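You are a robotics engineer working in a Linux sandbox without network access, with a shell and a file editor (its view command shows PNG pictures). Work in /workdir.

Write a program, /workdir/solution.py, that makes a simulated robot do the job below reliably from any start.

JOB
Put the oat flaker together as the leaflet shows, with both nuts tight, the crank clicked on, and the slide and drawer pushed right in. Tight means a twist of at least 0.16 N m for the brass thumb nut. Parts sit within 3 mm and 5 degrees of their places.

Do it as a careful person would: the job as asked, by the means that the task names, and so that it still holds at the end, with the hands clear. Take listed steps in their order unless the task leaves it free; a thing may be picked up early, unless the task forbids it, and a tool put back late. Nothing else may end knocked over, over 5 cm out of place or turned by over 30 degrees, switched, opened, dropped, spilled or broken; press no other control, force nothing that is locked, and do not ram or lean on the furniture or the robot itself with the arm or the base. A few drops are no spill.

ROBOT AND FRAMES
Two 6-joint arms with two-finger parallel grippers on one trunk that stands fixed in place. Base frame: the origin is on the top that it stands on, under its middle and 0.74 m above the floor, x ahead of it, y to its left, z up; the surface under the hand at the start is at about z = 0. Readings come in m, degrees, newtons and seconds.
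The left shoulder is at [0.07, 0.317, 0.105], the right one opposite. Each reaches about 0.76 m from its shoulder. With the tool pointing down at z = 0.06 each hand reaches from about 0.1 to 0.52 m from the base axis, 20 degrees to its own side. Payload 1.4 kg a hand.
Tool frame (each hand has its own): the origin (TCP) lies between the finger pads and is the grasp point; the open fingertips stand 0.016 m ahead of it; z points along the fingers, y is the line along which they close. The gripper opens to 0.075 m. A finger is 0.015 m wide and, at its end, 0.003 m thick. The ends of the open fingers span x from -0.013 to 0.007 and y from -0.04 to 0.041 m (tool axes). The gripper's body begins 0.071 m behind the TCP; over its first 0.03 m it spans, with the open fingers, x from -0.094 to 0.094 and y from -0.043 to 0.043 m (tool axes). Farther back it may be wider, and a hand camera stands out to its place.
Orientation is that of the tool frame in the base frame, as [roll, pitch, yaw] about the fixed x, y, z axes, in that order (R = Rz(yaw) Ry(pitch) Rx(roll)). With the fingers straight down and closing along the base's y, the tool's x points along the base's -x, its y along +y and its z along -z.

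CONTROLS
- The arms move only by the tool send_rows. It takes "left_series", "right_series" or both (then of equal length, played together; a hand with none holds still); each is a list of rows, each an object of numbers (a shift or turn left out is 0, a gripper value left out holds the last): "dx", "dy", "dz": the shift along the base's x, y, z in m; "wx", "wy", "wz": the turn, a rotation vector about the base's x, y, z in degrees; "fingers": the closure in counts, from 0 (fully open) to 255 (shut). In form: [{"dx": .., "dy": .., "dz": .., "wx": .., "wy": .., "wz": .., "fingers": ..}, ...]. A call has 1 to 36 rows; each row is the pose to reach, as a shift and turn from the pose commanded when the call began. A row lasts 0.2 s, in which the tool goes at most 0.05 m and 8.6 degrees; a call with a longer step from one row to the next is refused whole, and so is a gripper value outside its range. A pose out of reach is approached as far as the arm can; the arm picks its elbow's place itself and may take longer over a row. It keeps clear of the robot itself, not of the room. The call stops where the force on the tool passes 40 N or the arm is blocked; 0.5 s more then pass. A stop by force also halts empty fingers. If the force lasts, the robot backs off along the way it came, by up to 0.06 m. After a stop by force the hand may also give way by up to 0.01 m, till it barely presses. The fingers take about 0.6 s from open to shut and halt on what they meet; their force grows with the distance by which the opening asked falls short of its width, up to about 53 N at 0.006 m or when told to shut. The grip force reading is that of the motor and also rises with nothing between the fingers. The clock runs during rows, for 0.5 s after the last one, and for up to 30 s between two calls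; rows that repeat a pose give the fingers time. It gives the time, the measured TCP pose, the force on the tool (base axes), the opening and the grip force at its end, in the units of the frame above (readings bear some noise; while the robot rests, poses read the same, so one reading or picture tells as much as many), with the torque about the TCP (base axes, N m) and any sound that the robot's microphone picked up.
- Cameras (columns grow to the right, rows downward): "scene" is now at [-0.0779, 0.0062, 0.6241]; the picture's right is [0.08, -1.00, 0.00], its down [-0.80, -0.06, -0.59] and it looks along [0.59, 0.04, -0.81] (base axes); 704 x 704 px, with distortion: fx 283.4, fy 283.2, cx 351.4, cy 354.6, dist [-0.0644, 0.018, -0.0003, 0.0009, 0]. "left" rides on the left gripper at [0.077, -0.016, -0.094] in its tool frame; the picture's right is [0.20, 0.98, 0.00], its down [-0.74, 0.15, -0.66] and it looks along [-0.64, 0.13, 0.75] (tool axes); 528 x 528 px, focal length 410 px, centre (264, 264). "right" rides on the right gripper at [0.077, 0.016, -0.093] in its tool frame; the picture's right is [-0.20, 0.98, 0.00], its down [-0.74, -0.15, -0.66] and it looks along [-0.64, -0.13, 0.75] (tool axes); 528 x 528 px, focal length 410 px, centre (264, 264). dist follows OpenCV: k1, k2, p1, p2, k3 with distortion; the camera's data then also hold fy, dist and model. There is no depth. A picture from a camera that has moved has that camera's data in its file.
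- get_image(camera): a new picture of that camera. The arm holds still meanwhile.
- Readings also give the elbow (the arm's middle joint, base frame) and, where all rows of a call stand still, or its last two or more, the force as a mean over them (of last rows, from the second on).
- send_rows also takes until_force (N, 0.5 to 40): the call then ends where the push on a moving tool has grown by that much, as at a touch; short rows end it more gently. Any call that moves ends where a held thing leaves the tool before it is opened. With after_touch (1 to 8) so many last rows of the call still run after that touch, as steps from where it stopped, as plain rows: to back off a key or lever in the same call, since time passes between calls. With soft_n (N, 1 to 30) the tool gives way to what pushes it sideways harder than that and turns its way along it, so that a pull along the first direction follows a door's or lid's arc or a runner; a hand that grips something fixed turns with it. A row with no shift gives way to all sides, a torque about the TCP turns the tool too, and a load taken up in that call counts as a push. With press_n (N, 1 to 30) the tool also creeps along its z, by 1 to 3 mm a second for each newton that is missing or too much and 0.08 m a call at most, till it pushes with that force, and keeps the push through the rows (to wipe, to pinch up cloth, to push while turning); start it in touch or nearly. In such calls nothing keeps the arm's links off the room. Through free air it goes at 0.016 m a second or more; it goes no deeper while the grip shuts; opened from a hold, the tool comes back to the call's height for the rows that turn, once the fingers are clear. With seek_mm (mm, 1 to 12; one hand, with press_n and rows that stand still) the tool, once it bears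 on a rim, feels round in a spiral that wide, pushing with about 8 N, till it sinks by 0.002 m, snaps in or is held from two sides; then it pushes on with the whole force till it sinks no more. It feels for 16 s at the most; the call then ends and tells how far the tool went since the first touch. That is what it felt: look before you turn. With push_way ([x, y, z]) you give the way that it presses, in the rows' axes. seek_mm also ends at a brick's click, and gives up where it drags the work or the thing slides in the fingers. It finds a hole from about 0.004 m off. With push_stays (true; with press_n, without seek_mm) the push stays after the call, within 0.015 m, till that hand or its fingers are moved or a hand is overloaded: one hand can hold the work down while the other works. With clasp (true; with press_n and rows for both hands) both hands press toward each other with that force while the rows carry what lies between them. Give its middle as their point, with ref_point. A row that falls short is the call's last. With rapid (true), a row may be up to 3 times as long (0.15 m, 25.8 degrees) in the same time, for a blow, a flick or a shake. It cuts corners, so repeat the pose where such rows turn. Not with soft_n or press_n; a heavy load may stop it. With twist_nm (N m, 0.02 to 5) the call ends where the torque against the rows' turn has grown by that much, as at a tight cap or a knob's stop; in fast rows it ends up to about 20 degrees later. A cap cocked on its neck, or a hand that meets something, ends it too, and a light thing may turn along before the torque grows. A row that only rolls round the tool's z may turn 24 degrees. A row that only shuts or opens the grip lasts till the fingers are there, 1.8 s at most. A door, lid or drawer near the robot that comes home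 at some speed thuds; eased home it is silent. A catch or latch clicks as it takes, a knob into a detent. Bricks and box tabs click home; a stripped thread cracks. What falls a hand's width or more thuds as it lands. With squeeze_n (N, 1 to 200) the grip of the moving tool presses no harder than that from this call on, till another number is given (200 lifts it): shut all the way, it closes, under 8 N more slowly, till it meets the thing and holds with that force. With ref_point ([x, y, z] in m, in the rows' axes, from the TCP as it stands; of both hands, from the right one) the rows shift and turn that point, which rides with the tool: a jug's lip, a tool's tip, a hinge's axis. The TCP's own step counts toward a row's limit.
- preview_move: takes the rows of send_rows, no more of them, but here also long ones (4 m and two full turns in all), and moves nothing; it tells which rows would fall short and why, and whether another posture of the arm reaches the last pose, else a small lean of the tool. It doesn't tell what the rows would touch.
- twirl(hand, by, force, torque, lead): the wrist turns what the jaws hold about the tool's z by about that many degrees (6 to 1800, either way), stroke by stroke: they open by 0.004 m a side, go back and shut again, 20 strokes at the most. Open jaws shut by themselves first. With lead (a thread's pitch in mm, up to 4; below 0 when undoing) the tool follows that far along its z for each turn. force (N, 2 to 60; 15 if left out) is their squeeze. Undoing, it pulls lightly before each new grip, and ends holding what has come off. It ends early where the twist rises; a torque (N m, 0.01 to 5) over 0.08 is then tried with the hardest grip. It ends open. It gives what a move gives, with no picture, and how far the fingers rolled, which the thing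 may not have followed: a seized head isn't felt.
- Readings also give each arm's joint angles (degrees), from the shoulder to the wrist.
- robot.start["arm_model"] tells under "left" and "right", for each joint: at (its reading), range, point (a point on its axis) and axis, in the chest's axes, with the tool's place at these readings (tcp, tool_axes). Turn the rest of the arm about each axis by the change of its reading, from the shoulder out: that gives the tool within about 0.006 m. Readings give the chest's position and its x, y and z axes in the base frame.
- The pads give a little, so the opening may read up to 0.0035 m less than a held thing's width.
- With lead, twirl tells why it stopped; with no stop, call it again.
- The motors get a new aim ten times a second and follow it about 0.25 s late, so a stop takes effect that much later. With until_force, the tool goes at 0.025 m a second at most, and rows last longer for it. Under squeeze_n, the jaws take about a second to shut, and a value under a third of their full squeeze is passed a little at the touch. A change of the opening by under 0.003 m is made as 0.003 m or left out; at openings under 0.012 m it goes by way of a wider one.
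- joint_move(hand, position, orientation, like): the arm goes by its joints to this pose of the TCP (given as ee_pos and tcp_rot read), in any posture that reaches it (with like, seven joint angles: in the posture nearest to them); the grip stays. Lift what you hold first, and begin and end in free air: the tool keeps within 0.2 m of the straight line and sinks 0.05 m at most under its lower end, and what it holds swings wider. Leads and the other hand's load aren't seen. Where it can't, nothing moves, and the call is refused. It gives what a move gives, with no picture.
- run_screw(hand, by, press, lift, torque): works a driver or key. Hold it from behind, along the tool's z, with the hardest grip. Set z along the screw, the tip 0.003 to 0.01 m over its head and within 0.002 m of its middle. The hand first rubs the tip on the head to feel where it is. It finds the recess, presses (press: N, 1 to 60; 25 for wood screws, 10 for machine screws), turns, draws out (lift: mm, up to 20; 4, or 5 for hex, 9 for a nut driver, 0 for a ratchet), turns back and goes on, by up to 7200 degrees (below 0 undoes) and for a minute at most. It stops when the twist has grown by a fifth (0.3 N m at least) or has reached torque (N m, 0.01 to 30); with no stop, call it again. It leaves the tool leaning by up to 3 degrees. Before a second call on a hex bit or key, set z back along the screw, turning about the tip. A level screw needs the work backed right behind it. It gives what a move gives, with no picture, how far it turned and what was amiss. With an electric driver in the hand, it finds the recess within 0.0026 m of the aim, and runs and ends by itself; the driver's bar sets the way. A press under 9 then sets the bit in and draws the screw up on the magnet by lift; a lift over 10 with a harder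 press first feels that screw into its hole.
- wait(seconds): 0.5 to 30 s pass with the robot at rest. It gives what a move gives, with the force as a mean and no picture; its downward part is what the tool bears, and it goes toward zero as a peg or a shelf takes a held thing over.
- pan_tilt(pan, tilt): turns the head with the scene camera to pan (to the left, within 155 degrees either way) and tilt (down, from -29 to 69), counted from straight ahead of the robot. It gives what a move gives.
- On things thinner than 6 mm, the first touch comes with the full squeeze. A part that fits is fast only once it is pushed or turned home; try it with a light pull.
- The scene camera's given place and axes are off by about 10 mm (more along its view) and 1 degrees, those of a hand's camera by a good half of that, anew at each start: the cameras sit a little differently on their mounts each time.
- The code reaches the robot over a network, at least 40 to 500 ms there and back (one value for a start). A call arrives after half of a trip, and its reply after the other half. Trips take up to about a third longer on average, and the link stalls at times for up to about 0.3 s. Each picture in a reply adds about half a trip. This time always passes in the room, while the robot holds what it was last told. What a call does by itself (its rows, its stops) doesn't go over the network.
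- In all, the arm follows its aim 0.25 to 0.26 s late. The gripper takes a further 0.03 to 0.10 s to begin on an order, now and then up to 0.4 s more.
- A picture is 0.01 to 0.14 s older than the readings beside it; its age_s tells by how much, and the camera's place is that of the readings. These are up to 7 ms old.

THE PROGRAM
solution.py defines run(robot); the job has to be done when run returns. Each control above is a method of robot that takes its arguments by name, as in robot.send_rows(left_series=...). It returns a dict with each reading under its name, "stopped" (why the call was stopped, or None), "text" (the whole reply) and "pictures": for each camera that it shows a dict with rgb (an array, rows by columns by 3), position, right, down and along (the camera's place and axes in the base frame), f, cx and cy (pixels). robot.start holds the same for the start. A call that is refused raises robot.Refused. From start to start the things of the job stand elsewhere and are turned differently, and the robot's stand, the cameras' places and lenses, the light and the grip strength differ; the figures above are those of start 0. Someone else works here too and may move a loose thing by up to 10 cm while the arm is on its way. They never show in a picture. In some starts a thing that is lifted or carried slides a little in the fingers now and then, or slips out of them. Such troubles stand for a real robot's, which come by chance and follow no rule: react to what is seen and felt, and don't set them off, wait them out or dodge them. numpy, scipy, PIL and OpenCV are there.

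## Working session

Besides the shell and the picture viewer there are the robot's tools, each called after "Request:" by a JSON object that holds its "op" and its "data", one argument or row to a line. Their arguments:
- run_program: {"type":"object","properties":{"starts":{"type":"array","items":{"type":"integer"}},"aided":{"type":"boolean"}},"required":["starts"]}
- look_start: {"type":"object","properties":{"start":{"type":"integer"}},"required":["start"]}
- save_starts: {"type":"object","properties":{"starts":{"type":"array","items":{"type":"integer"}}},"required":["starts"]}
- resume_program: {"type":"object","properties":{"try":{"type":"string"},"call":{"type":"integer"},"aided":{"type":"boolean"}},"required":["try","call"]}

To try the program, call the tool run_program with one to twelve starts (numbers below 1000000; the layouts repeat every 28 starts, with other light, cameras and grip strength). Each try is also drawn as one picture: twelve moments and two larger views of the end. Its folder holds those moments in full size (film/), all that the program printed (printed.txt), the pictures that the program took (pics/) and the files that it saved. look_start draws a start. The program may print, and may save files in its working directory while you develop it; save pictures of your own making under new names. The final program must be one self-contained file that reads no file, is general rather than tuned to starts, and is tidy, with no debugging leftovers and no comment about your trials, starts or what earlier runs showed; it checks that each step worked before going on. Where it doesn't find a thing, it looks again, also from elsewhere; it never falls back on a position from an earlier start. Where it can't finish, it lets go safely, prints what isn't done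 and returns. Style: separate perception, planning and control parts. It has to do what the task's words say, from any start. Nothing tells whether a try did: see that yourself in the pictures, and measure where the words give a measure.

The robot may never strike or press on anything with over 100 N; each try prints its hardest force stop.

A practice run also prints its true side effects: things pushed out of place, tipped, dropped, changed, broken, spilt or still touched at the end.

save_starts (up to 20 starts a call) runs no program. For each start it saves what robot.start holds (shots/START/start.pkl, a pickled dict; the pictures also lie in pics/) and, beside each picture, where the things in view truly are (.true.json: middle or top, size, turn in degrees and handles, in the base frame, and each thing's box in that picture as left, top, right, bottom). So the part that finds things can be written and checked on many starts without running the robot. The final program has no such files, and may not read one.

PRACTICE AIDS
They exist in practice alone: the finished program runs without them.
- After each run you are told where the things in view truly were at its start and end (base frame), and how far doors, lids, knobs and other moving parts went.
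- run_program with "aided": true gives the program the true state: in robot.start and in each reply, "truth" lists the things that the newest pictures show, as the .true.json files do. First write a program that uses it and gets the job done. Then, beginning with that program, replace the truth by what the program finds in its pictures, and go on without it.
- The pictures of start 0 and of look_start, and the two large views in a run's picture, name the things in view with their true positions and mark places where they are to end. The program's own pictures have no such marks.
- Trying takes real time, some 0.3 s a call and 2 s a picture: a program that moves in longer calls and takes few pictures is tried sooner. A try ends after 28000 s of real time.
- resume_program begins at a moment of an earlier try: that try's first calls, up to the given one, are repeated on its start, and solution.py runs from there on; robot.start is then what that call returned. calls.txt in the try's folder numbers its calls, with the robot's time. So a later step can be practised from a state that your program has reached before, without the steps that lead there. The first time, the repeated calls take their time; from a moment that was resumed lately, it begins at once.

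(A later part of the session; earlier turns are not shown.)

```bash
cd /workdir; cat src/h_planning.py
```

```text
# =====================================================================================
# Planning: room around the arms, paths, places to look from, grasps
# =====================================================================================

LINK_SPHERES = np.array([  # link; how far along it and out from it; radius
    (0, 60, 0, 40), (0, 130, 0, 40), (0, 200, 0, 42), (1, 0, 0, 56), (1, 22, 38, 54), (1, 55, 48, 52), (1, 95, 38, 44),
    (1, 135, 28, 44), (1, 175, 18, 44), (1, 215, 9, 46), (2, 0, 0, 48), (2, 35, 40, 40), (2, 74, 0, 40), (2, 74, 40, 40),
    (2, 74, 68, 38)])
LINK_RADII = LINK_SPHERES[:, 3] * MM


def link_points(links):
    """The centres of the spheres that cover an arm, for rows of its shoulder, elbow, pitch joint and wrist."""
    along = np.diff(links, axis=1)
    along /= np.linalg.norm(along, axis=2, keepdims=True)
    across = np.cross(along[:, :1], along[:, 1:2])
    out = np.cross(along, across / np.linalg.norm(across, axis=2, keepdims=True))
    k = LINK_SPHERES[:, 0]
    return links[:, k] + MM * (LINK_SPHERES[:, 1:2] * along[:, k] + LINK_SPHERES[:, 2:3] * out[:, k])


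def placed_points(poses, spheres):
    return np.einsum("nij,sj->nsi", poses[:, :3, :3], spheres[:, :3]) + poses[:, None, :3, 3]


class Space:
    """The room that one arm has: the table, all things but the skipped ones, and the other arm.

    The robot itself keeps its hands well away from its own body; the guarded spheres of the hand and the
    posts stand for that.
    """

    FAR = 0.06
    GUARDED = np.array([(-20, 0, -50, 127), (94, 0, -74, 76), (-65, 0, -117, 134)]) * MM

    def __init__(self, world, arm, skip=(), alone=False):
        self.arm, self.kin = arm, arm.kin
        self.bodies = [(thing.shape, inverse(thing.pose), thing.middle) for thing in world.things
                       if thing.holder is not arm and thing not in skip]
        other = world.other(arm)
        T, links = other.kin.chain(other.joints)
        feet = [(*a.kin.mount[:2, 3], z, 0.06) for a in world.arms for z in (0.02, 0.09)]
        spheres = other.spheres()
        self.balls = np.array(feet) if alone else np.vstack([
            feet, np.c_[link_points(links)[0], LINK_RADII], np.c_[placed_points(T, spheres)[0], spheres[:, 3]][spheres[:, 3] > 0.003]])
        self.posts = [(a.kin.mount[:3, 3], 0.088 * Z, 0.0) for a in world.arms]
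        self.posts += [(-0.095 * X, 0.7 * Z, -0.005), (0 * X, 0.072 * Z, -0.024)]
        if not alone:
            self.posts.append((links[0, 0], links[0, 1] - links[0, 0], -0.015))

    def guard_room(self, poses):
        points, gaps = placed_points(poses, self.GUARDED), []
        for foot, span, radius in self.posts:
            nearest = foot + np.clip((points - foot) @ span / (span @ span), 0, 1)[..., None] * span
            gaps.append(np.linalg.norm(points - nearest, axis=2) - self.GUARDED[:, 3] - radius)
        return np.interp(np.min(gaps, axis=(0, 2)), [-0.03, -0.02, 0, 0.025, 0.07], [-0.01, 0.0005, 0.001, 0.01, self.FAR])

    def distance(self, points, radii):
        """The least gap for each row of spheres."""
        flat, radii = points.reshape(-1, 3), np.tile(radii, len(points))
        gap = np.minimum(flat[:, 2] - radii, self.FAR)
        tree = cKDTree(flat, balanced_tree=False, compact_nodes=False)
        for shape, back, middle in self.bodies:
            near = np.array(tree.query_ball_point(middle, shape.radius + 2 * self.FAR), int)
            local = apply(back, flat[near])
            beyond = np.maximum(np.maximum(shape.low - local, local - shape.high), 0)
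            close = np.sqrt((beyond * beyond).sum(1)) - radii[near] < gap[near]
            near = near[close]
            gap[near] = np.minimum(gap[near], shape.distance(local[close]) - radii[near])
        low, high = flat.min(0) - 2 * self.FAR, flat.max(0) + 2 * self.FAR
        for ball in self.balls[((self.balls[:, :3] > low - 0.06) & (self.balls[:, :3] < high + 0.06)).all(1)]:
            away = flat - ball[:3]
            gap = np.minimum(gap, np.sqrt((away * away).sum(1)) - radii - ball[3])
        return gap.reshape(len(points), -1).min(1)

    def room(self, joints, spheres):
        """The least gap that the arm, with these spheres for its hand, has at each row of joints."""
        T, links = self.kin.chain(joints)
        hand, arm = placed_points(T, spheres), link_points(links)
        gap = self.distance(np.concatenate([hand, arm[:, 2:]], 1), np.r_[spheres[:, 3], LINK_RADII[2:]])
        for k in range(4):
            gap = np.minimum(gap, (np.linalg.norm(hand - arm[:, k, None], axis=2) - spheres[:, 3]).min(1) - LINK_RADII[k])
        return np.minimum(gap, self.guard_room(T))


class PathPlanner:
    """Finds joint paths for one arm, whose hand and load are given as spheres in the tool frame."""

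    def __init__(self, space, spheres):
        self.space, self.kin, self.spheres = space, space.kin, spheres
        self.random = np.random.default_rng(0)

    def room(self, joints):
        return self.space.room(joints, self.spheres)

    @staticmethod
    def _line(a, b):
        return a + (b - a) * np.linspace(0, 1, int(np.abs((b - a) * [1, 1, 1, 0.7, 0.6, 0.4]).max() / 1.5) + 2)[:, None]

    def path(self, start, goal, margin):
        """Joint rows from start to goal that keep the margin, save where they leave and arrive."""
        ends = np.array([start, goal])
        end_room = self.room(ends) - 0.003
        end_tips = self.kin.chain(ends)[0][:, :3, 3]

        def free(a, b):
            rows = self._line(a, b)
            away = np.linalg.norm(self.kin.chain(rows)[0][:, None, :3, 3] - end_tips, axis=2)
            needed = np.minimum(margin, (end_room + 0.2 * away).min(1))
            return all((self.room(rows[part]) >= needed[part]).all() for part in (slice(1, None, 5), slice(None)))

        if free(start, goal):
            return self._line(start, goal)
        route = self._shortest([start, goal] + self._via_points(start, goal, margin), free)
        return None if route is None else np.vstack([self._line(a, b) for a, b in zip(route, route[1:])])

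    def _via_points(self, start, goal, margin):
        found = []
        for q in (start, goal):
            T = self.kin.tool_pose(q)
            backed = [T @ shift(z=-d) for d in (0.04, 0.08)] + [lifted(T, d) for d in (0.03, 0.06, 0.1)]
            joints, slack = self.kin.solve(backed + [shift(x=-d) @ T for d in (0.03, 0.06)])
            found += list(joints[slack > 0])
        for part in np.linspace(0, 1, 5):
            q = start + part * (goal - start)
            found += [q - [0, up, bend, 0, 0, 0] for up, bend in ((8, 8), (15, 5), (5, 20), (20, 25), (35, 10), (25, -15))]
            found += list(q + self.random.normal([0, -12, -12, 0, 0, 0], [15, 15, 15, 15, 10, 10], (5, 6)))
        found = np.clip(found, self.kin.low + 2, self.kin.high - 2)
        found[:, 2] = np.maximum(found[:, 2], 32)
        return list(found[self.room(found) > margin / 2])

    @staticmethod
    def _shortest(nodes, free):
        """Cheapest route from node 0 to node 1; edges are only tested when a route needs them."""
        nodes = np.array(nodes)
        cost = np.linalg.norm((nodes[:, None] - nodes) * [1, 1, 1, 0.6, 0.6, 0.4], axis=2) + 5
        tested = set()
        for _ in range(300):
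            total, before = dijkstra(cost, indices=0, return_predecessors=True)
            if not np.isfinite(total[1]):
                return None
            route = [1]
            while route[-1] != 0:
                route.append(before[route[-1]])
            for edge in zip(route, route[1:]):
                if edge not in tested and not free(nodes[edge[0]], nodes[edge[1]]):
                    cost[edge] = cost[edge[::-1]] = 0
                    break
                tested.update((edge, edge[::-1]))
            else:
                return nodes[route[::-1]]
        return None


VIEW_TURNS = np.array([turn(Z, yaw) @ turn(Y, -pitch) @ turn(X, lean) @ FINGERS_DOWN for yaw in range(-180, 180, 15)
                       for pitch in range(-30, 61, 10) for lean in range(-45, 46, 15)])


def viewpoints(world, arm, target, distance, elevation, azimuth=None, room=0.02, skip=(), limit=3):
    """Tool poses from which the hand's camera sees the target, the best first.

    The camera should look down by the elevation and, if one is given, toward the azimuth.
    """
    ranges = distance * np.array([1.0, 1.15, 1.35])
    poses = np.repeat(VIEW_TURNS, len(ranges), axis=0)
    ranges = np.tile(ranges, len(VIEW_TURNS))
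    sight = poses[:, :3, :3] @ arm.camera[:3, :3] @ unit([0, -0.17, 1])
    eyes = target - sight * ranges[:, None]
    poses[:, :3, 3] = eyes - poses[:, :3, :3] @ arm.camera[:3, 3]
    q, slack = arm.kin.solve(poses)
    cost = np.abs(np.degrees(np.arcsin(-sight[:, 2])) - elevation) + 60 * (ranges / distance - 1)
    cost += 0.04 * np.abs(q - arm.joints).sum(1) + 0.1 * np.abs(q[:, 4] - 90)
    if azimuth is not None:
        cost += 0.7 * np.abs(wrap(np.degrees(np.arctan2(sight[:, 1], sight[:, 0])) - azimuth))
    order = np.flatnonzero(slack > 3)
    order = order[np.argsort(cost[order])]
    space, spheres, found = Space(world, arm), arm.spheres(), []
    hiding = Space(world, arm, skip, alone=True)
    for batch in np.array_split(order, max(1, len(order) // 25)):
        if len(batch) == 0 or len(found) >= limit:
            break
        batch = batch[space.room(q[batch], spheres) > room]
        for i in batch:
            line = eyes[i] + np.linspace(0, 0.88, 25)[:, None] * (target - eyes[i])
            if len(found) < limit and hiding.distance(line[None], np.zeros(len(line)))[0] > 0.004:
                found.append(poses[i])
    return found


def paced(kin, joints, room):
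    """Thins a dense joint path out to rows of one time step each, shorter where there is little room."""
    poses = kin.chain(joints)[0]
    moves = np.diff(poses[:, :3, 3], axis=0)
    turned = Rotation.from_matrix(poses[1:, :3, :3] @ poses[:-1, :3, :3].transpose(0, 2, 1)).magnitude()
    lengths = np.maximum(np.linalg.norm(moves, axis=1), 0.33 * turned)
    time = np.r_[0, np.cumsum(lengths / np.clip(0.012 + 0.9 * np.minimum(room[1:], room[:-1]), 0.012, 0.044) + 1e-9)]
    ticks = np.linspace(0, time[-1], int(time[-1]) + 2)[1:]
    return np.stack([np.interp(ticks, time, column) for column in joints.T], 1)


class Stop:
    """A pose of a thing where it is taken or left.

    way is the shift that takes the open hand clear of there, and gap is how far each finger opens.
    The route lists poses that the thing passes through in the hand, the farthest first, and the mouth
    is a point that the hand's camera should see from the first of them.
    """

    def __init__(self, place, way, gap, route=None, mouth=None):
        self.place, self.way, self.gap, self.mouth = place, np.asarray(way, float), gap, mouth
        self.route = route or [pose(way) @ place]


Move = collections.namedtuple("Move", "arm grasp source target")


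def table_stop(thing, place):
    height = np.ptp(apply(place, thing.shape.corners)[:, 2])
    return Stop(place, Z * (0.012 + min(height, 0.022)), 0.006)


class Grasping:
    """Rates the grasps of one thing, for one arm."""

    def __init__(self, world, arm, thing):
        self.arm, self.kind = arm, thing.kind
        self.space = Space(world, arm, [thing], alone=True)
        self.known = {}

    def costs(self, stop):
        """What each grasp costs at a stop, as far as is known; infinite where it cannot be done."""
        if stop not in self.known:
            tools = stop.place @ self.kind.grasps
            q, slack = self.arm.kin.solve(tools)
            camera = tools[:, 2] @ self.arm.nominal_camera[:, 3]
            able = (slack > 2.5) & (camera > 0.022) & (self.space.guard_room(tools) > 0)
            for T in self.arm.refused:
                able &= (np.abs(tools - T)[:, :3] * [4, 4, 4, 22]).max(axis=(1, 2)) > 1
            for place in stop.route + [pose(stop.way) @ stop.place]:
                slack[able] = np.minimum(slack[able], self.arm.kin.solve(place @ self.kind.grasps[able])[1])
                able &= slack > 2.5
            lean = np.degrees(np.arccos(np.clip(-tools[:, 2, 2], -1, 1)))
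            cost = self.kind.costs / 2 + 0.3 * np.maximum(10 - slack, 0) + 0.02 * np.abs(q[:, 4] - 90) + 0.03 * lean
            cost += 20 * max(0.0, norm((stop.place - self.arm.kin.mount)[:2, 3]) - 0.42)
            if stop.mouth is not None:
                cameras = stop.route[0] @ self.kind.grasps @ self.arm.nominal_camera
                sight = stop.mouth - cameras[:, :3, 3]
                cost += 6 * ((sight * cameras[:, :3, 2]).sum(1) < 0.8 * np.linalg.norm(sight, axis=1))
            self.known[stop] = np.where(able, cost, np.inf), set()
        return self.known[stop][0]

    def check(self, stop, grasp):
        """Adds the cost for want of room to one grasp; tells whether that was still to do."""
        costs, checked = self.known[stop]
        if grasp in checked:
            return False
        checked.add(grasp)
        tool = stop.place @ self.kind.grasps[grasp]
        joints = self.arm.kin.solve([pose(stop.way * part) @ tool for part in (0, 0.3, 0.6, 1)])[0]
        room = self.space.room(joints, self.arm.spheres(self.kind.widths[grasp] + 2 * stop.gap)).min()
        if room > 0 and len(stop.route) > 1:
            joints = self.arm.kin.solve(np.array(stop.route) @ self.kind.grasps[grasp])[0]
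            room = min(room, self.space.room(joints, self.arm.spheres(self.kind.widths[grasp])).min())
        costs[grasp] += np.inf if room < 0.0005 else 1500 * max(0.003 - room, 0) + 150 * max(0.01 - room, 0)
        return True


def cheapest_moves(graspings, source, targets, halts=(), limit=np.inf, direct=True):
    """The cheapest chain of moves from the source to a target, by way of halts on the table; or None."""
    stops = [source, *halts, *targets]
    first_target, size = 1 + len(halts), len(graspings[0].kind.grasps)

    def row(k):
        return np.concatenate([grasping.costs(stops[k]) for grasping in graspings])

    costs = np.array([row(k) for k in range(len(stops))])
    links = np.array([(costs + costs[k]).min(1) for k in range(len(stops))]) + 10
    for _ in range(1200):
        links[first_target:] = np.inf
        links[0, first_target:] += 0 if direct else np.inf
        total, before = dijkstra(links, indices=0, return_predecessors=True)
        chain = [first_target + int(np.argmin(total[first_target:]))]
        if not total[chain[0]] < limit:
            return None
        while chain[0] != 0:
            chain.insert(0, before[chain[0]])
        moves, changed = [], set()
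        for a, b in zip(chain, chain[1:]):
            which, grasp = divmod(int(np.argmin(costs[a] + costs[b])), size)
            moves.append(Move(graspings[which].arm, grasp, stops[a], stops[b]))
            changed.update(k for k in (a, b) if graspings[which].check(stops[k], grasp))
        if not changed:
            return moves
        for k in changed:
            costs[k] = row(k)
            links[k] = links[:, k] = (costs + costs[k]).min(1) + 10
    return None


def free_spots(world, thing, count=6):
    """Points on the table, within easy reach and apart from each other, where a thing has room."""
    spots = np.array([(x, y, 0.0) for x in np.arange(0.14, 0.47, 0.02) for y in np.arange(-0.5, 0.51, 0.02)])
    others = [other for other in world.things if other is not thing]
    others += [obstacle(world.frame.place, (-100, 70), (-155, -80), (0, 130))]
    room = np.min([np.min([other.shape.distance(apply(inverse(other.pose), spots + [0, 0, z])) for other in others], 0)
                   for z in (0.005, 0.05, 0.1)], axis=0) - thing.shape.radius
    reach = np.array([np.linalg.norm(spots - arm.kin.mount[:3, 3], axis=1) for arm in world.arms])
    merit = np.minimum(room, 0.08) - 0.5 * np.abs(reach.min(0) - 0.3) + 0.03 * (reach.max(0) < 0.42)
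    merit[(room < 0.012) | (reach.min(0) < 0.2)] = -np.inf
    chosen = []
    while len(chosen) < count and np.isfinite(merit.max()):
        chosen.append(spots[np.argmax(merit)])
        merit[np.linalg.norm(spots - chosen[-1], axis=1) < 0.1] = -np.inf
    return chosen


def table_halts(world, thing):
    kind = thing.kind
    return [table_stop(thing, kind.at(spot, yaw, lying)) for spot in free_spots(world, thing)
            for lying in kind.lying[:1] for yaw in kind.yaws(lying, 22.5)]


def plan_moves(world, thing, targets):
    """Moves that bring a loose thing to one of the targets, setting it down on the way if need be."""
    graspings = [Grasping(world, arm, thing) for arm in world.arms]
    source = table_stop(thing, thing.place)
    moves = cheapest_moves(graspings, source, targets, limit=26)
    if moves is None:
        moves = cheapest_moves(graspings, source, targets, table_halts(world, thing))
    return moves


def plan_detour(world, thing, targets):
    """Moves that begin by setting a loose thing down elsewhere."""
    graspings = [Grasping(world, arm, thing) for arm in world.arms]
    source, halts = table_stop(thing, thing.place), table_halts(world, thing)
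    return cheapest_moves(graspings, source, targets, halts, direct=False) or cheapest_moves(graspings, source, halts)


def plan_retaking(world, thing, seat):
    """The move that takes a part which sits badly and puts it into its seat anew; or None."""
    graspings = [Grasping(world, arm, thing) for arm in world.arms]
    moves = cheapest_moves(graspings, Stop(thing.place, seat.way, seat.gap), [seat])
    return moves and moves[0]


def turning_strokes(world, nut, step=8):
    """The arm, and its tool poses in the nut's frame, for the longest clockwise stroke round a nut."""
    best = (-np.inf, None, None)
    for arm in world.arms:
        space = Space(world, arm, [nut], alone=True)
        outward = np.degrees(np.arctan2(*(nut.middle - arm.kin.mount[:3, 3])[1::-1])) - yaw_of(nut.place)
        for lean in (10, 15, 20, 25, 30, 35):
            grasp = shift(z=0.008) @ turn(Y, -lean) @ FINGERS_DOWN @ shift(z=-FINGERTIP)
            tools = np.array([turn(Z, outward - angle) @ grasp for angle in np.arange(-7, 8) * step])
            joints, slack = arm.kin.solve(nut.place @ tools)
            able = (slack > 4) & (space.room(joints, arm.spheres(0.034)) > 0.002)
            runs, count = ndimage.label(able)
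            if count:
                tools = tools[runs == np.argmax(np.bincount(runs[able]))]
                best = max(best, (len(tools) * step - lean, arm, tools), key=lambda row: row[0])
    return best[1:]


def in_the_way(world, zone, places, but):
    """The loose parts that a shape would come close to in any of some poses."""
    points = placed_points(np.array(places), zone.spheres).reshape(-1, 3)
    return [thing for thing in world.things if thing.kind.name in WEIGHTS and not thing.fitted and thing is not but
            and thing.shape.distance(apply(inverse(thing.pose), points)).min() < 0.008]


PUSH_POINT = np.array([0.001, 0, FINGERTIP])


def pushing_poses(world, thing, point, stroke, most=60):
    """Arms with their tool poses from which shut fingertips can push a point of a thing by the stroke; the best first."""
    along = unit(stroke)
    rotations = np.array([turn(Z, yaw) @ turn(Y, -pitch) @ FINGERS_DOWN @ turn(Z, roll) for yaw in range(-180, 180, 15)
                          for pitch in range(10, 91, 10) for roll in range(-180, 180, 30)])
    slant = np.degrees(np.arccos(np.clip(rotations[:, :3, 2] @ along, -1, 1)))
    tools, slant = pose(point) @ rotations[slant <= most] @ pose(-PUSH_POINT), slant[slant <= most]
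    found = []
    for arm in world.arms:
        spheres, able, cost = arm.spheres(0), np.arange(len(tools)), slant.copy()
        around, pushed = Space(world, arm, [thing], alone=True), spheres[spheres[:, 2] < 0.005]
        for step in (-0.02 * along, 0 * along, stroke / 2, stroke):
            joints, slack = arm.kin.solve(pose(step) @ tools[able])
            able, joints = able[slack > 5], joints[slack > 5]
            if len(able):
                room = around.room(joints, spheres)
                own = placed_points(inverse(thing.pose) @ tools[able], pushed)
                own = (thing.shape.distance(own.reshape(-1, 3)).reshape(len(able), -1) - pushed[:, 3]).min(1)
                cost[able] += 800 * np.maximum(0.012 - room, 0) + 0.5 * np.maximum(12 - slack[slack > 5], 0)
                able = able[(room > 0.003) & (own > 0.002)]
        found += [(cost[k], arm, tools[k]) for k in able]
    return [row[1:] for row in sorted(found, key=lambda row: row[0])[:3]]
```

```bash
cd /workdir; cat src/i_control.py src/j_skills.py
```

```text
# =====================================================================================
# Control: one arm, with its friction and its errors made up for
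# =====================================================================================


class Trouble(Exception):
    """A step has failed; it may be worth trying again."""


class Arm:
    """Poses here are where the tool truly is, as far as the cameras have shown."""

    FRICTION = np.array([0.27, 0.33, 0.44, 0.38, 0.32, 0.26])
    BACKLASH = np.array([0.13, 0.02, 0.0, 0.0, 0.0, 0.02])
    STIFFNESS = np.array([80, 80, 80, 10, 10, 10.0])
    FULL_OPENING = 0.075

    def __init__(self, robot, side):
        self.robot, self.side = robot, side
        self.nominal = Kinematics(robot.start["arm_model"][side])
        self.kin = Kinematics(self.nominal.description, Kinematics.USUAL_ERRORS)
        self.heading, self.correction = np.zeros((2, 6))
        self.weight, self.centre, self.refused, self.snapped = 0.0, np.zeros(3), [], False
        self.note(robot.start)
        self.nominal_camera = self.camera = inverse(self.read_pose) @ camera_pose(robot.start["pictures"][side])
        self.command, self.aim, self.adrift = self.read_pose, self.joints, np.inf

    def note(self, reply):
        rotation = Rotation.from_euler("xyz", reply[self.side + "_tcp_rot"], degrees=True).as_matrix()
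        self.read_pose = pose(reply[self.side + "_ee_pos"], rotation)
        self.force = np.array(reply[self.side + "_ft_force"])
        self.torque = np.array(reply[self.side + "_wrist_torque"])
        self.opening, self.reply = reply[self.side + "_width"], reply
        self.snapped |= "snap" in str(reply.get("heard"))

    @property
    def joints(self):
        return self.nominal.solve(self.read_pose)[0][0] - self.BACKLASH * self.heading

    @property
    def pose(self):
        return displaced(self.kin.tool_pose(self.joints), self.correction)

    @property
    def goal(self):
        """The pose that the arm was last sent to."""
        return displaced(self.kin.tool_pose(self.aim), self.correction)

    @property
    def twist(self):
        """The torque that holds back the tool's roll: the mean of its reading and of what the joint's lag tells."""
        lag = np.radians(self.aim[5] - self.joints[5]) * self.heading[5]
        return (self.STIFFNESS[5] * lag + abs(self.torque @ self.read_pose[:3, 2])) / 2

    def spheres(self, opening=None):
        opening = self.opening if opening is None else min(opening, self.FULL_OPENING)
        return hand_spheres(int(round(opening / MM)), int(self.nominal_camera[1, 3] / MM))

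    def joints_for(self, poses):
        joints, slack = self.kin.solve([displaced(T, -self.correction) for T in poses])
        if slack.min() < -5:
            raise Trouble("the %s arm cannot reach" % self.side)
        return np.clip(joints, self.kin.low + 0.5, self.kin.high - 0.5)

    def bracing(self, joints, force, point):
        """By how much the joints' commands must lead for a point of the tool to push with a force."""
        places = self.kin.chain(joints + np.vstack([np.zeros(6), 0.01 * np.eye(6)]))[0] @ np.r_[point, 1]
        levers = (places[1:, :3] - places[0, :3]) / np.radians(0.01)
        return np.degrees(levers @ force / self.STIFFNESS)

    def _commands(self, joints, leads):
        """The poses to send, and for each the row of joints that it belongs to."""
        ahead = []
        for q, lead in zip(joints, leads):
            self.heading = np.clip(self.heading + (q - self.aim) / 0.12, -1, 1)
            self.aim = q
            ahead.append(q + self.FRICTION * self.heading + lead)
        commands = [(self.command, 0)]
        for k, T in enumerate(self.nominal.chain(ahead)[0]):
            commands += [(step, k) for step in between(commands[-1][0], T, 0.049, 8.4)]
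        return commands[1:]

    def play(self, joints, opening=None, forces=None, point=(0, 0, 0), **options):
        """Leads the arm through rows of joints, pushing with the forces; gives the reason if it was stopped."""
        leads = np.zeros((len(joints), 6))
        if forces is not None:
            leads += [self.bracing(q, f, point) for q, f in zip(joints, np.broadcast_to(forces, (len(joints), 3)))]
        if self.weight:
            leads += [self.bracing(q, self.weight * Z, self.centre) for q in joints]
        grips = [{} if width is None else {"fingers": float(np.clip(255 * (1 - width / self.FULL_OPENING), 0, 255))}
                 for width in np.broadcast_to(opening, len(joints))]
        commands = self._commands(joints, leads)
        for first in range(0, len(commands), 36):
            part = commands[first:first + 36]
            rows = [dict(zip(("dx", "dy", "dz", "wx", "wy", "wz"), map(float, difference(self.command, T))), **grips[k])
                    for T, k in part]
            self.note(self.robot.send_rows(**{self.side + "_series": rows}, **options))
            self.command, self.adrift = part[-1][0], self.adrift + 1
            hindrance = next((key for key in self.reply if "out of reach" in key or "leant on" in key), None)
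            if hindrance:
                self.refused.append(self.goal)
            if self.reply["stopped"] or hindrance:
                self.take_reading_as_command()
                self.adrift = np.inf
                return self.reply["stopped"] or hindrance
        return None

    def take_reading_as_command(self):
        self.heading = np.zeros(6)
        self.command, self.aim = self.read_pose, self.joints

    def anchor(self):
        """In free air, names the commanded pose outright, since stops and long chains of shifts leave it in doubt."""
        if self.adrift < 8:
            return
        angles = Rotation.from_matrix(self.command[:3, :3]).as_euler("xyz", degrees=True)
        try:
            self.note(self.robot.joint_move(hand=self.side, position=self.command[:3, 3].tolist(), orientation=angles.tolist(),
                                            like=list(self.reply[self.side + "_joint angles"])))
            self.adrift = 0
        except self.robot.Refused:
            pass

    def through(self, poses, **options):
        return self.play(self.joints_for(poses), **options)

    def line(self, T, step=0.02, **options):
        return self.through(between(self.goal, T, step, 300 * step), **options)

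    def fingers(self, opening, **options):
        return self.play([self.aim], opening, **options)

    def settle(self, T, **options):
        """Moves straight to a pose, slowly at the end so that the joints do not overshoot."""
        step = difference(T, self.goal)
        length = max(norm(step[:3]), norm(step[3:]) / 400, 1e-6)
        left = [d for d in (0.0, 0.002, 0.005, 0.01, 0.018, *np.arange(0.03, length, 0.02)) if d < length]
        return self.through([displaced(T, step * d / length) for d in left[::-1]], **options)
# =====================================================================================
# Control: travelling and looking
# =====================================================================================


ASIDE, BEHIND = (85, -5, 85, 60, 90, 0), (135, 20, 60, 80, 90, 0)


class Motion:
    """Takes the arms through free air."""

    def __init__(self, robot):
        self.robot = robot
        self.left, self.right = self.arms = Arm(robot, "left"), Arm(robot, "right")
        self.world = World(self.arms)
        self.margin, self.watcher = 0.04, None

    @staticmethod
    def must(stopped):
        if stopped:
            raise Trouble("an arm was stopped: " + stopped)

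    def carried_spheres(self, arm, opening=None):
        spheres, load = arm.spheres(max(arm.opening, opening or 0)), self.world.load(arm)
        spheres = spheres[(spheres[:, 3] > 0.0055) | (spheres[:, 2] > 0.012) | (np.abs(spheres[:, 2]) < 0.003)]
        if load is None:
            return spheres
        return np.vstack([spheres, np.c_[apply(load.grip, load.shape.spheres[:, :3]), load.shape.spheres[:, 3]]])

    def path(self, arm, joints, opening=None):
        planner = PathPlanner(Space(self.world, arm), self.carried_spheres(arm, opening))
        for margin in (self.margin, self.margin / 2):
            rows = planner.path(arm.aim, joints, margin)
            if rows is not None:
                return paced(arm.kin, rows, planner.room(rows))
        return None

    def travel_joints(self, arm, joints, opening=None):
        rows = self.path(arm, joints, opening)
        if rows is None:
            raise Trouble("no free way for the %s arm" % arm.side)
        self.must(arm.play(rows, opening))
        arm.anchor()

    def travel(self, arm, T, opening=None):
        """Takes a hand to a pose; the other arm makes room, unless one of the two is to watch the other."""
        if self.watcher is None:
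            self.park(self.world.other(arm))
        if norm(difference(arm.goal, T) * [1, 1, 1, 0.003, 0.003, 0.003]) > 0.12:
            arm.correction = np.zeros(6)
        self.travel_joints(arm, arm.joints_for([T])[0], opening)

    def park(self, arm, postures=(ASIDE, BEHIND)):
        """Folds an arm away into the first of the postures, unless it is in one of them."""
        postures = [np.array(posture, float) * [1 if arm is self.left else -1, 1, 1, 1, 1, 1] for posture in postures]
        if all(np.abs(arm.aim - joints).max() > 3 for joints in postures):
            arm.correction = np.zeros(6)
            self.travel_joints(arm, postures[0])

    def rise(self):
        """Draws both hands up and back from where they begin, before anything is known of the table."""
        for arm in self.arms:
            arm.play(np.linspace(arm.aim, np.r_[arm.aim[0], ASIDE[1:]], 12)[1:], Arm.FULL_OPENING)
            self.park(arm, [BEHIND])

    def nearer_arms(self, point):
        return sorted(self.arms, key=lambda arm: norm(arm.kin.mount[:3, 3] - point))


class Looking(Motion):
    """Brings the cameras to bear on things."""

    def __init__(self, robot):
        super().__init__(robot)
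        self.cameras = Cameras(robot, self.world)

    def look(self, arm, target, distance, elevation, azimuth=None, skip=()):
        """A picture of the target by a hand's camera, or None if that hand has no view of it."""
        opening = None if self.world.load(arm) else Arm.FULL_OPENING
        for T in viewpoints(self.world, arm, target, distance, elevation, azimuth, self.margin, skip):
            try:
                self.travel(arm, T, opening)
            except Trouble:
                continue
            return self.cameras.of_hand(arm)
        return None

    def overview(self, pan=0):
        for arm in self.arms:
            self.park(arm, [BEHIND])
        return self.cameras.of_head(pan)

    def survey(self):
        """Finds out what stands where, and how the arms and the cameras differ from their readings."""
        self.rise()
        for pan in (0, 25, -25):
            picture = self.overview(pan)
            Stocktaking(self.world, picture).find_all()
            if not any(map(self.world.missing, SET_OUT)):
                break
        if not self.world.named("frame"):
            raise Trouble("the frame is not to be seen")
        self.world.frame = self.world.named("frame")[0]
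        self.world.things.append(obstacle(shift(self.world.table[1, 0]), (40, 100), (-900, 900), (0, 900)))
        self.calibrate()
        self.cameras.align_head(picture)

    def calibrate(self):
        """Looks at the frame from several sides with each hand, to learn where the hands truly are."""
        calibration, frame = Calibration(self.world), self.world.frame
        for arm, side in zip(self.arms, BOTH):
            self.margin, mounted = 0.045, 0.0
            for distance, elevation, azimuth in ((0.26, 35, 45), (0.2, 25, 80), (0.2, 55, 120), (0.2, 15, 15),
                                                 (0.3, 55, 70), (0.17, 25, 45), (0.2, 50, 0)):
                picture = self.look(arm, apply(frame.place, [0, 0, 0.09]), distance, elevation, -side * azimuth, [frame])
                if picture is None:
                    continue
                if mounted < 0.85:
                    mounted, arm.camera = max((mounted, arm.camera), camera_on_hand(arm, picture), key=lambda p: p[0])
                    picture = self.cameras.of_hand(arm)
                spreads = np.array([0.008] * 3 + [2.5] * 3)
                support, T = find_anyhow(picture, FRAME, inverse(picture.pose) @ frame.place, spreads, 90)
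                if support > 0.55:
                    calibration.add(arm, T)
                    self.margin = 0.035
            if len(calibration.sightings[arm]) < 3:
                raise Trouble("the %s hand cannot make out the frame" % arm.side)
        self.margin = 0.02

    def locate(self, thing, reach=0.03):
        """Looks at a loose thing from nearby, and fixes its pose and those of its neighbours."""
        for arm in self.nearer_arms(thing.middle):
            picture = self.look(arm, thing.middle, 0.14 + 1.5 * thing.shape.radius, 50, skip=[thing])
            found = picture and find_on_table(self.world, picture, thing, reach)
            if found: show(found, "locate " + thing.kind.name)  #D
            if found and found.support[thing] > 0.5 and found.count[thing] > 60:
                found.accept()
                thing.tumbled = False
                self.refresh_near(picture, thing)
                if thing.kind.name != "hopper" or self.find_slot(thing, picture):
                    return
        self.world.lose(thing)
        raise Trouble("the %s is not where it lay" % thing.kind.name)

    def find_slot(self, hopper, picture):
        """Settles at which end the hopper has its slot; but for that it looks the same both ways round."""
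        views = [(arm, end) for arm in self.nearer_arms(hopper.middle) for end in BOTH]
        views.sort(key=lambda view: view[1] * hopper.place[:3, 0] @ unit(hopper.middle - view[0].kin.mount[:3, 3]))
        while True:
            for end in BOTH * (picture is not None):
                darkness = slot_darkness(self.world, picture, hopper, end)
                log("slot", end, darkness)  #D
                if darkness is not None and not 0.1 < darkness < 0.25:
                    if (darkness > 0.1) == (end > 0):
                        hopper.place = hopper.place @ turn(Z, 180)
                    return True
            if not views:
                return False
            arm, end = views.pop(0)
            picture = self.look(arm, apply(hopper.place, [0.048 * end, 0, 0.022]), 0.2, 30, yaw_of(hopper.place) + 90 * (1 + end))
            if picture is not None:
                find_again(self.world, picture, hopper).accept()

    def refresh_near(self, picture, thing):
        for other in self.world.things:
            loose = other.kind.name in KINDS and other is not self.world.frame and not other.fitted and not other.holder
            if loose and other is not thing and norm(other.middle - thing.middle) < other.shape.radius + 0.15:
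                found = Adjustment(self.world, [picture], {other: ON_TABLE}, reaches=(24, 10, 5, 3, 2, 2))
                if found.support[other] > 0.55 and found.count[other] > 40 and norm(found.moved(other)) < 0.025:
                    other.place = found.poses[other]

    def search(self, kind, last_seen=None):
        """Looks for a missing thing: where it was last seen, from the head, and behind what stands tall."""
        count = len(self.world.named(kind.name))

        def found_in(picture):
            if picture is not None:
                Stocktaking(self.world, picture).find([kind], tumbled=kind.name not in STANDS, least=0.9)
            return len(self.world.named(kind.name)) > count

        def found_near(spot):
            return any(found_in(self.look(arm, spot * [1, 1, 0] + 0.02 * Z, 0.28, 65)) for arm in self.nearer_arms(spot))

        picture = self.overview()
        if found_in(picture) or last_seen is not None and found_near(last_seen):
            return True
        tall = [thing for thing in self.world.things if thing.kind.name in KINDS and 0.04 < thing.top < 0.26]
        tops = [thing.middle * [1, 1, 0] + Z * thing.top for thing in sorted(tall, key=lambda each: -each.top)]
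        return any(found_near(picture.on_table(picture.project(apply(inverse(picture.pose), top)))) for top in tops)

    def sight(self, thing, *anchors):
        """Fixes where a held thing is in the hand, and where the hand is against the anchors."""
        pictures = [self.cameras.of_hand(arm) for arm in (thing.holder, self.watcher) if arm]
        seen = find_in_hand(self.world, pictures, thing, anchors)
        show(seen, "sight")  #D
        return seen.support[thing]

    def look_at_seat(self, arm, seat, point):
        """A picture of a point at a seat, from the side of the flaker that the arm is on; or None."""
        distance, elevation, azimuth = seat.view or (0.17, 35, 55)
        azimuth = yaw_of(self.world.frame.place) + (azimuth if arm is self.right else -azimuth)
        near = [thing for thing in self.world.things if thing.shape.distance(apply(inverse(thing.pose), point[None]))[0] < 0.025]
        picture = self.look(arm, point, distance, elevation, azimuth, near)
        if picture is not None:
            align(self.world, picture, seat.base)
        return picture

    def watch(self, thing, seat):
        """Has the free hand look on as a held part goes into its seat."""
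        self.watcher = self.world.other(thing.holder)
        if self.look_at_seat(self.watcher, seat, seat.mouth - 0.005 * seat.inward) is None:
            self.watcher = None

    def inspect(self, thing, seat, arms=(), out=0.0):
        """Tells whether a part sits well, as seen by these arms from where they are or else from the side."""
        def views():
            if arms:
                yield [self.cameras.of_hand(arm) for arm in arms]
            self.watcher = None
            for arm in self.nearer_arms(thing.middle):
                yield list(filter(None, [self.look_at_seat(arm, seat, thing.middle)]))

        seen = False
        for pictures in filter(None, views()):
            found = find_in_seat(self.world, pictures, thing, seat)
            show(found, "inspect")  #D
            if found.support[thing] > 0.45 and found.count[thing] > 25:
                seen = found.accept()
                log("error", thing.kind.name, difference(seat.home, thing.place) * U)  #D
                if seat.holds(thing, out):
                    return True
        if not seen:
            self.world.lose(thing)
            raise Trouble("the %s is not in its place" % thing.kind.name)
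        return False

    def steady(self, arm, *anchors):
        """Fixes where an empty hand is against the anchors."""
        align(self.world, self.cameras.of_hand(arm), *anchors)
```

```bash
cd /workdir; cat src/k_handling.py src/l_fastening.py src/m_job.py
```

```text
# =====================================================================================
# Control: picking up, putting down and putting in
# =====================================================================================


class Handling(Looking):
    """What the two arms can do with one part at a time."""

    def pick(self, thing, move):
        """Takes a thing up from the table."""
        self.hover(thing, move)
        found = find_again(self.world, self.cameras.of_hand(move.arm), thing)
        show(found, "before grasp")  #D
        if found.support[thing] < 0.4:
            raise Trouble("the %s is no longer where it lay" % thing.kind.name)
        found.accept()
        self.take(thing, move, move.source.way)

    def retake(self, thing, seat):
        """Takes a part out of its seat again."""
        move = plan_retaking(self.world, thing, seat)
        if move is None:
            raise Trouble("no hand can get at the %s" % thing.kind.name)
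        self.hover(thing, move)
        self.steady(move.arm, seat.base, thing)
        self.take(thing, move, (seat.out(thing.pose) - seat.out(seat.route[0])) * seat.inward)

    def hover(self, thing, move):
        opening = thing.kind.widths[move.grasp] + 2 * move.source.gap
        self.travel(move.arm, pose(move.source.way) @ thing.pose @ thing.kind.grasps[move.grasp], opening)

    def take(self, thing, move, away):
        arm, kind = move.arm, thing.kind
        grasp, width = kind.grasps[move.grasp], kind.widths[move.grasp]
        if arm.settle(thing.pose @ grasp) or norm(difference(arm.pose, thing.pose @ grasp)[:3]) > 0.006:
            arm.line(pose(move.source.way) @ thing.pose @ grasp)
            raise Trouble("the hand cannot get at the %s" % kind.name)
        arm.fingers(0, squeeze_n=50)
        miss = difference(np.eye(4), inverse(arm.pose) @ thing.pose @ grasp)
        log("closed", arm.opening * 1e3, width * 1e3, miss * U, arm.force)  #D
        if not -0.004 < arm.opening - width < 0.003:
            self.withdraw(arm, move.source)
            raise Trouble("the fingers missed the %s" % kind.name)
        thing.holder, thing.width, arm.snapped = arm, arm.opening, False
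        thing.grip = thing.grasped = displaced(np.eye(4), miss * [1, 0, 1, 0, 1, 0]) @ inverse(grasp)
        arm.weight, arm.centre = WEIGHTS[kind.name], apply(thing.grip, thing.shape.middle)
        self.lead(thing, between(thing.pose, pose(away) @ thing.pose, 0.012))
        self.sight(thing)

    def withdraw(self, arm, stop):
        arm.weight = 0.0
        arm.fingers(arm.opening + 2 * stop.gap + 0.001)
        arm.line(pose(stop.way) @ arm.goal)

    def let_go(self, thing, stop):
        arm, thing.place, thing.holder = thing.holder, thing.pose, None
        self.withdraw(arm, stop)

    def put_down(self, thing, stop):
        arm = thing.holder
        self.travel(arm, stop.route[0] @ inverse(thing.grip))
        arm.line(lifted(stop.place, -0.002) @ inverse(thing.grip), step=0.01)
        self.let_go(thing, stop)
        thing.place = stop.place

    def fetch(self, thing, seats):
        """Takes a loose thing in a grasp that suits one of the seats; gives that seat."""
        for _ in range(5):
            self.locate(thing)
            moves = plan_moves(self.world, thing, seats)
            if moves is None:
                raise Trouble("no hand can take the %s to its place" % thing.kind.name)
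            log("moves", thing.kind.name, thing.middle * 1e3, [(m.arm.side, m.grasp, (m.target.place @ thing.kind.grasps[m.grasp])[:3, 2], m.target.place[:2, 3] * 1e3) for m in moves])  #D
            self.pick(thing, moves[0])
            if len(moves) == 1:
                return moves[0].target
            self.put_down(thing, moves[0].target)
        raise Trouble("the %s does not come to lie as needed" % thing.kind.name)

    def make_way(self, thing, seats):
        """Moves a loose thing to a free spot, and if it can, to one that suits its own seats."""
        self.locate(thing)
        moves = plan_detour(self.world, thing, seats)
        if moves is None:
            raise Trouble("the %s cannot be moved out of the way" % thing.kind.name)
        log("detour", thing.kind.name, thing.middle * 1e3, [(m.arm.side, m.grasp, (m.target.place @ thing.kind.grasps[m.grasp])[:3, 2], m.target.place[:2, 3] * 1e3) for m in moves])  #D
        self.pick(thing, moves[0])
        self.put_down(thing, moves[0].target)

    def lead(self, thing, places, seat=None, pushes=0.0):
        """Leads a held thing through poses, pushing it into the seat with so many newtons."""
        arm, tools = thing.holder, [place @ inverse(thing.grip) for place in places]
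        if seat is None:
            return self.must(arm.through(tools))
        point = apply(thing.grip @ inverse(seat.home), seat.edge)
        return self.must(arm.through(tools, forces=np.outer(pushes, seat.inward), point=point))

    def enter(self, thing, seat):
        """Gets a held part started in its seat, trying round about where it stays on the rim."""
        arm, random = thing.holder, np.random.default_rng(0)
        self.travel(arm, seat.route[0] @ inverse(thing.grip))
        for attempt in range(12):
            if attempt == (0 if seat.view else 2):
                self.watch(thing, seat)
            if attempt == 0:
                self.sight(thing, seat.base)
            aside = pose(np.cross(seat.inward, random.normal(0, min(attempt, 8) * 0.0002, 3)))
            places = [aside @ seat.at(row) for row in seat.entry]
            arm.settle(places[0] @ inverse(thing.grip))
            self.sight(thing, seat.base)
            log("hover", difference(places[0], thing.pose) * U)  #D
            log("sag", arm.joints - arm.aim, arm.bracing(arm.aim, -Z, arm.centre))  #D
            self.lead(thing, places[1:] + places[-1:], seat, seat.push * np.clip(np.arange(len(places)) + 3.5 - len(places), 0, 1))
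            short = seat.out(thing.pose) - seat.out(places[-1])
            log("entered", attempt, "short %.1f" % (short * 1e3), difference(places[-1], thing.pose) * U, arm.force)  #D
            if short < 0.4 * (seat.depth - seat.out(places[-1])):
                return
            self.lead(thing, [pose(-0.006 * seat.inward) @ places[-2], pose(-0.006 * seat.inward) @ places[0]])
        raise Trouble("the %s does not go in" % thing.kind.name)

    def sink(self, thing, seat):
        """Takes a part that has entered its seat as far as the hand goes along, rocking it where it sticks."""
        goal = seat.out(seat.place)
        self.lead(thing, between(seat.out_by(seat.out(thing.pose)), seat.out_by(goal - 0.002), 0.005))
        for rocking in (1.5, 3, 3, 4, 4, 4):
            log("sunk", rocking, "short %.1f" % ((seat.out(thing.pose) - goal) * 1e3), difference(seat.place, thing.pose) * U, thing.holder.force)  #D
            if seat.out(thing.pose) < 1.2 * goal + 0.0012:
                break
            deeper = seat.out_by(max(goal - 0.002, seat.out(thing.pose) - 0.008))
            self.lead(thing, [displaced(deeper, np.r_[0, 0, 0, sign * rocking * axis]) for axis in seat.axes.T for sign in BOTH]
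                      + between(deeper, seat.out_by(max(goal - 0.002, seat.out(deeper) - 0.005)), 0.005))
        self.lead(thing, [seat.out_by(seat.out(thing.pose))])

    def draw_out(self, thing, seat):
        """Takes a held part back to where it is clear of its seat."""
        length = seat.out(seat.route[0]) - seat.out(thing.pose)
        if length > 0 and norm(thing.middle - apply(seat.home, thing.shape.middle)) < seat.depth + 0.03:
            self.lead(thing, between(thing.pose, pose(-length * seat.inward) @ thing.pose, 0.008))

    def recover(self):
        """After a failed step, sets down what the hands still hold."""
        self.watcher = None
        for arm in self.arms:
            thing = self.world.load(arm)
            if thing and thing.dropped:
                thing.place, thing.holder, arm.weight = thing.pose, None, 0.0
                self.world.lose(thing)
            elif thing:
                self.set_aside(thing)

    def find_lost(self):
        while self.world.lost:
            thing = self.world.lost.pop()
            self.search(thing.kind, thing.middle)

    def set_aside(self, thing):
        arm = thing.holder
        grasping = Grasping(self.world, arm, thing)
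        grasp = int(np.argmin(np.abs(thing.kind.grasps - inverse(thing.grip)).sum(axis=(1, 2))))
        for stop in sorted(table_halts(self.world, thing), key=lambda each: grasping.costs(each)[grasp]):
            grasping.check(stop, grasp)
            if np.isfinite(grasping.costs(stop)[grasp]):
                return self.put_down(thing, stop)
        raise Trouble("there is no room to put the %s down" % thing.kind.name)

    def next_loose(self, name):
        """The loose part of a kind that lies nearest to the frame."""
        stand = KINDS.get(STOOD.get(name))
        if stand and not self.world.named(STANDS[stand.name][0][0]) and (self.world.named(stand.name) or self.search(stand)):
            self.locate(self.world.named(stand.name)[0], 0.08)
            self.world.unpack(self.world.named(stand.name)[0])
        if not self.world.loose(name) and not self.search(KINDS[name]):
            raise Trouble("no %s is to be found" % name)
        return min(self.world.loose(name), key=lambda thing: norm(thing.middle - self.world.frame.middle))
# =====================================================================================
# Control: screwing and pushing home
# =====================================================================================


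class Fastening(Handling):
    """What makes a part fast once it has been put in."""

    TIGHT = 0.36

    def start_thread(self, nut, seat):
        """Sets a held nut on its stud.  The thread has caught when a light pull leaves the nut there."""
        arm, random = nut.holder, np.random.default_rng(0)
        for attempt in range(10):
            aside = pose(np.cross(Z, random.normal(0, min(attempt, 5) * 0.0002, 3)))
            self.travel(arm, seat.route[0] @ inverse(nut.grip))
            self.sight(nut, seat.base)
            places = [aside @ seat.at(row) for row in seat.entry]
            arm.settle(places[0] @ inverse(nut.grip))
            self.sight(nut, seat.base)
            log("hover", difference(places[0], nut.pose) * U)  #D
            self.lead(nut, places[1:] + places[-1:] + places[-2::-1])
            log("pulled", attempt, difference(seat.place, nut.pose) * U, arm.force)  #D
            if seat.out(nut.pose) < seat.depth:
                return self.lead(nut, [seat.place])
        raise Trouble("the nut does not catch on its thread")

    def screw_down(self, nut, seat):
        """Turns a nut down stroke by stroke, with a grip that slips before it could harm the thread."""
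        arm, tools = turning_strokes(self.world, nut)
        if tools is None or len(tools) < 5:
            raise Trouble("no hand can turn the nut")
        log("strokes", arm.side, len(tools), tools[0][2, 2])  #D
        advance = THREAD_PITCH * MM * abs(wrap(yaw_of(tools[-1]) - yaw_of(tools[0]))) / 360
        self.travel(arm, lifted(nut.place @ tools[len(tools) // 2], 0.02), 0.034)
        self.steady(arm, self.world.frame)
        poses = list(nut.place @ tools)
        back = poses[len(poses) // 2:0:-1]
        strokes = (seat.out(nut.place) + 0.0015) / advance
        for stroke in range(int(1.1 * strokes) + 8):
            rows = [lifted(T, 0.004) for T in back] + [lifted(poses[0], 0.001), poses[0], poses[0]]
            self.must(arm.through(rows, opening=0.033, squeeze_n=200))
            self.must(arm.through(poses[:2], opening=0, squeeze_n=34))
            log("stroke", "%.2f" % arm.twist, arm.opening * 1e3, difference(poses[1], arm.pose) * U)  #D
            if not 0.02 < arm.opening < 0.026:
                raise Trouble("the fingers missed the nut")
            if arm.twist < 0.11 and stroke < 1.1 * strokes:
                self.must(arm.through(poses[2:]))
                nut.place = lifted(nut.place, -min(advance, seat.out(nut.place)))
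                poses = list(nut.place @ tools)
                back = poses[:0:-1]
            elif self.tighten(arm, poses[1:]):
                nut.place = seat.home
                return self.withdraw(arm, seat)
            else:
                back = poses[min(5, len(poses) - 1):0:-1]
        self.withdraw(arm, seat)
        raise Trouble("the nut does not get tight")

    def tighten(self, arm, poses):
        """Turns on in small steps with a hard grip; tells whether the nut took the full twist."""
        arm.fingers(0, squeeze_n=200)
        for T in [T for a, b in zip(poses[:4], poses[1:]) for T in between(a, b, 1, 2.1)]:
            self.must(arm.through([T]))
            log("tighten", "%.2f" % arm.twist, arm.torque[2])  #D
            if arm.twist > self.TIGHT:
                self.must(arm.through([arm.pose]))
                return True
        return False

    def click_on(self, crank, seat):
        """Pushes a held crank along its axle, harder and harder, till it snaps on."""
        places = [seat.out_by(-0.001)] * 3
        for force in (4, 10, 14, 17, 19):
            self.lead(crank, places, seat, force)
            log("push", force, difference(seat.home, crank.pose) * U, crank.holder.force)  #D
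            if crank.holder.snapped or seat.out(crank.pose) > 0.004:
                break
        self.lead(crank, places, seat, [force / 2, 0, 0])

    def push(self, thing, seat, point, stroke, forces, most=60):
        """Pushes a point of a thing with shut fingertips: by the stroke, then with each force; tells if it snapped."""
        for arm, tool in pushing_poses(self.world, thing, point, stroke, most):
            try:
                self.travel(arm, pose(-0.02 * unit(stroke)) @ tool, 0.0)
            except Trouble:
                continue
            self.steady(arm, seat.base, thing)
            arm.snapped = False
            arm.settle(tool)
            for force in forces:
                poses = between(arm.goal, pose(stroke) @ tool, 0.004) + [pose(stroke) @ tool] * 2
                stopped = arm.through(poses, forces=force * unit(stroke), point=PUSH_POINT)
                log("pushed", force, stopped, difference(pose(stroke) @ tool, arm.pose) * U, arm.force)  #D
                if arm.snapped or stopped:
                    break
            arm.through([arm.goal] * 2, forces=np.outer([force / 2 * (not stopped), 0], unit(stroke)), point=PUSH_POINT)
            arm.line(pose(stroke - 0.025 * unit(stroke)) @ tool)
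            return arm.snapped
        raise Trouble("no hand can push the %s" % thing.kind.name)

    def press_on(self, crank, seat):
        """Pushes the hub of a crank that hangs on its axle till it snaps, or is seen to be right on."""
        hub = apply(crank.place, [0, -0.0197, 0])
        snapped = self.push(crank, seat, hub, 0.002 * seat.inward, (8, 14, 20, 26, 32, 36), 35)
        if not self.inspect(crank, seat) or not snapped and seat.out(crank.place) > 0.001:
            raise Trouble("the crank does not click on")

    def push_home(self, thing, seat, handle):
        """Pushes a part that runs in a guide right in, by a point of it given in millimetres."""
        for force in (3, 4, 7, 12):
            stroke = seat.inward * (seat.out(thing.place) + 0.0015)
            self.push(thing, seat, apply(thing.place, np.array(handle) * MM), stroke, [force])
            thing.place = seat.home
            if self.inspect(thing, seat) and seat.out(thing.place) < 0.0012:
                return
        raise Trouble("the %s does not go right in" % thing.kind.name)
# =====================================================================================
# The job
# =====================================================================================


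class Step:
    """One part to put in, and how far that has got."""

    def __init__(self, title, name, seats, *details):
        self.title, self.name, self.make_seats, self.details = title, name, seats, details
        self.part = self.seat = None
        self.snapped = self.done = False

    def seats(self, world):
        on_hopper = self.name in ("slide", "lid")
        return self.make_seats(world.named("hopper")[0] if on_hopper else world.frame, *self.details)


def leaflet():
    ends, sides = ((1, "back"), (-1, "front")), ((1, "left"), (-1, "right"))
    steps = [Step("%s %s bush" % (a, b), "bush", bush_seats, end, side) for end, a in ends for side, b in sides]
    steps += [Step(name, name, roller_seats, end, name) for end, name in ((1, "short roller"), (-1, "long roller"))]
    steps += [Step(word + " guard", "guard", guard_seats, end) for end, word in ends]
    steps += [Step(word + " " + name, name, seats, side) for name, seats in (("clamp", clamp_seats), ("nut", nut_seats))
              for side, word in sides]
    return steps + [Step(name, name, seats) for name, seats in (
        ("crank", crank_seats), ("hopper", hopper_seats), ("slide", slide_seats), ("drawer", drawer_seats), ("lid", lid_seats))]


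class Job(Fastening):
    """Goes through the leaflet."""

    ATTEMPTS = 10
    HANDLES = {"slide": (-15.5, 0, 8), "drawer": (-30.1, 0, 29.8)}

    def __init__(self, robot):
        super().__init__(robot)
        self.steps = leaflet()

    def run(self):
        try:
            self.survey()
            for step in self.steps:
                self.persist(step)
        except Trouble as trouble:
            print("Gave up: %s." % trouble)
            print("Not done: %s." % ", ".join(step.title for step in self.steps if not step.done))
            log("GAVE UP", traceback.format_exc())  #D
        else:
            print("The flaker is put together.")
        self.stand_clear()
        log("END")  #D

    def persist(self, step):
        for attempt in range(1, self.ATTEMPTS + 1):
            try:
                self.recover()
                self.find_lost()
                return self.carry_out(step)
            except Trouble as trouble:
                log("TROUBLE", step.title, trouble)  #D
                if attempt == self.ATTEMPTS:
                    raise

    def carry_out(self, step):
        if step.part not in self.world.things:
            seats = step.seats(self.world)
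            thing = self.next_loose(step.name)
            self.clear_way(thing, seats)
            self.put_in(step, thing, self.fetch(thing, seats))
        elif not self.inspect(step.part, step.seat, out=step.seat.play):
            thing, step.part = step.part, None
            self.retake(thing, step.seat)
            self.put_in(step, thing, step.seat)
        self.make_fast(step)
        self.watcher, step.done = None, True

    def clear_way(self, thing, seats):
        """Moves the loose parts aside that lie where this one is to go."""
        places = [place for seat in seats for place in (seat.home, seat.route[0])]
        for other in in_the_way(self.world, thing.shape, places, thing):
            step = next(step for step in self.steps if step.name == other.kind.name)
            self.make_way(other, [] if step.name in ("slide", "lid") else step.seats(self.world))

    def put_in(self, step, thing, seat):
        """Puts a held part into its seat, lets go and sees that it sits there."""
        arm = thing.holder
        try:
            if step.name == "nut":
                self.start_thread(thing, seat)
            else:
                self.enter(thing, seat)
                self.sink(thing, seat)
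            if step.name == "crank":
                self.click_on(thing, seat)
        except Trouble:
            if not thing.dropped:
                self.draw_out(thing, seat)
                raise
            if seat.out(thing.pose) > seat.depth + 0.005:
                raise
        self.let_go(thing, seat)
        step.part, step.seat, step.snapped, thing.fitted = thing, seat, arm.snapped, True
        if not self.inspect(thing, seat, list(filter(None, (arm, self.watcher))), seat.play):
            raise Trouble("the %s sits badly" % step.name)
        self.watcher = None

    def make_fast(self, step):
        thing, seat = step.part, step.seat
        if step.name == "nut":
            thing.place = seat.out_by(seat.out(thing.place))
            self.screw_down(thing, seat)
        elif step.name == "crank" and not step.snapped:
            self.press_on(thing, seat)
        elif step.name in self.HANDLES:
            self.push_home(thing, seat, self.HANDLES[step.name])
        if step.name != "hopper":
            thing.place = seat.resting(thing.place)

    def stand_clear(self):
        """Leaves both hands empty and folded away."""
        for action in (self.recover, lambda: self.park(self.left), lambda: self.park(self.right)):
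            try:
                action()
            except Trouble as trouble:
                print("Could not stand clear: %s." % trouble)


def run(robot):
    Job(robot).run()
```

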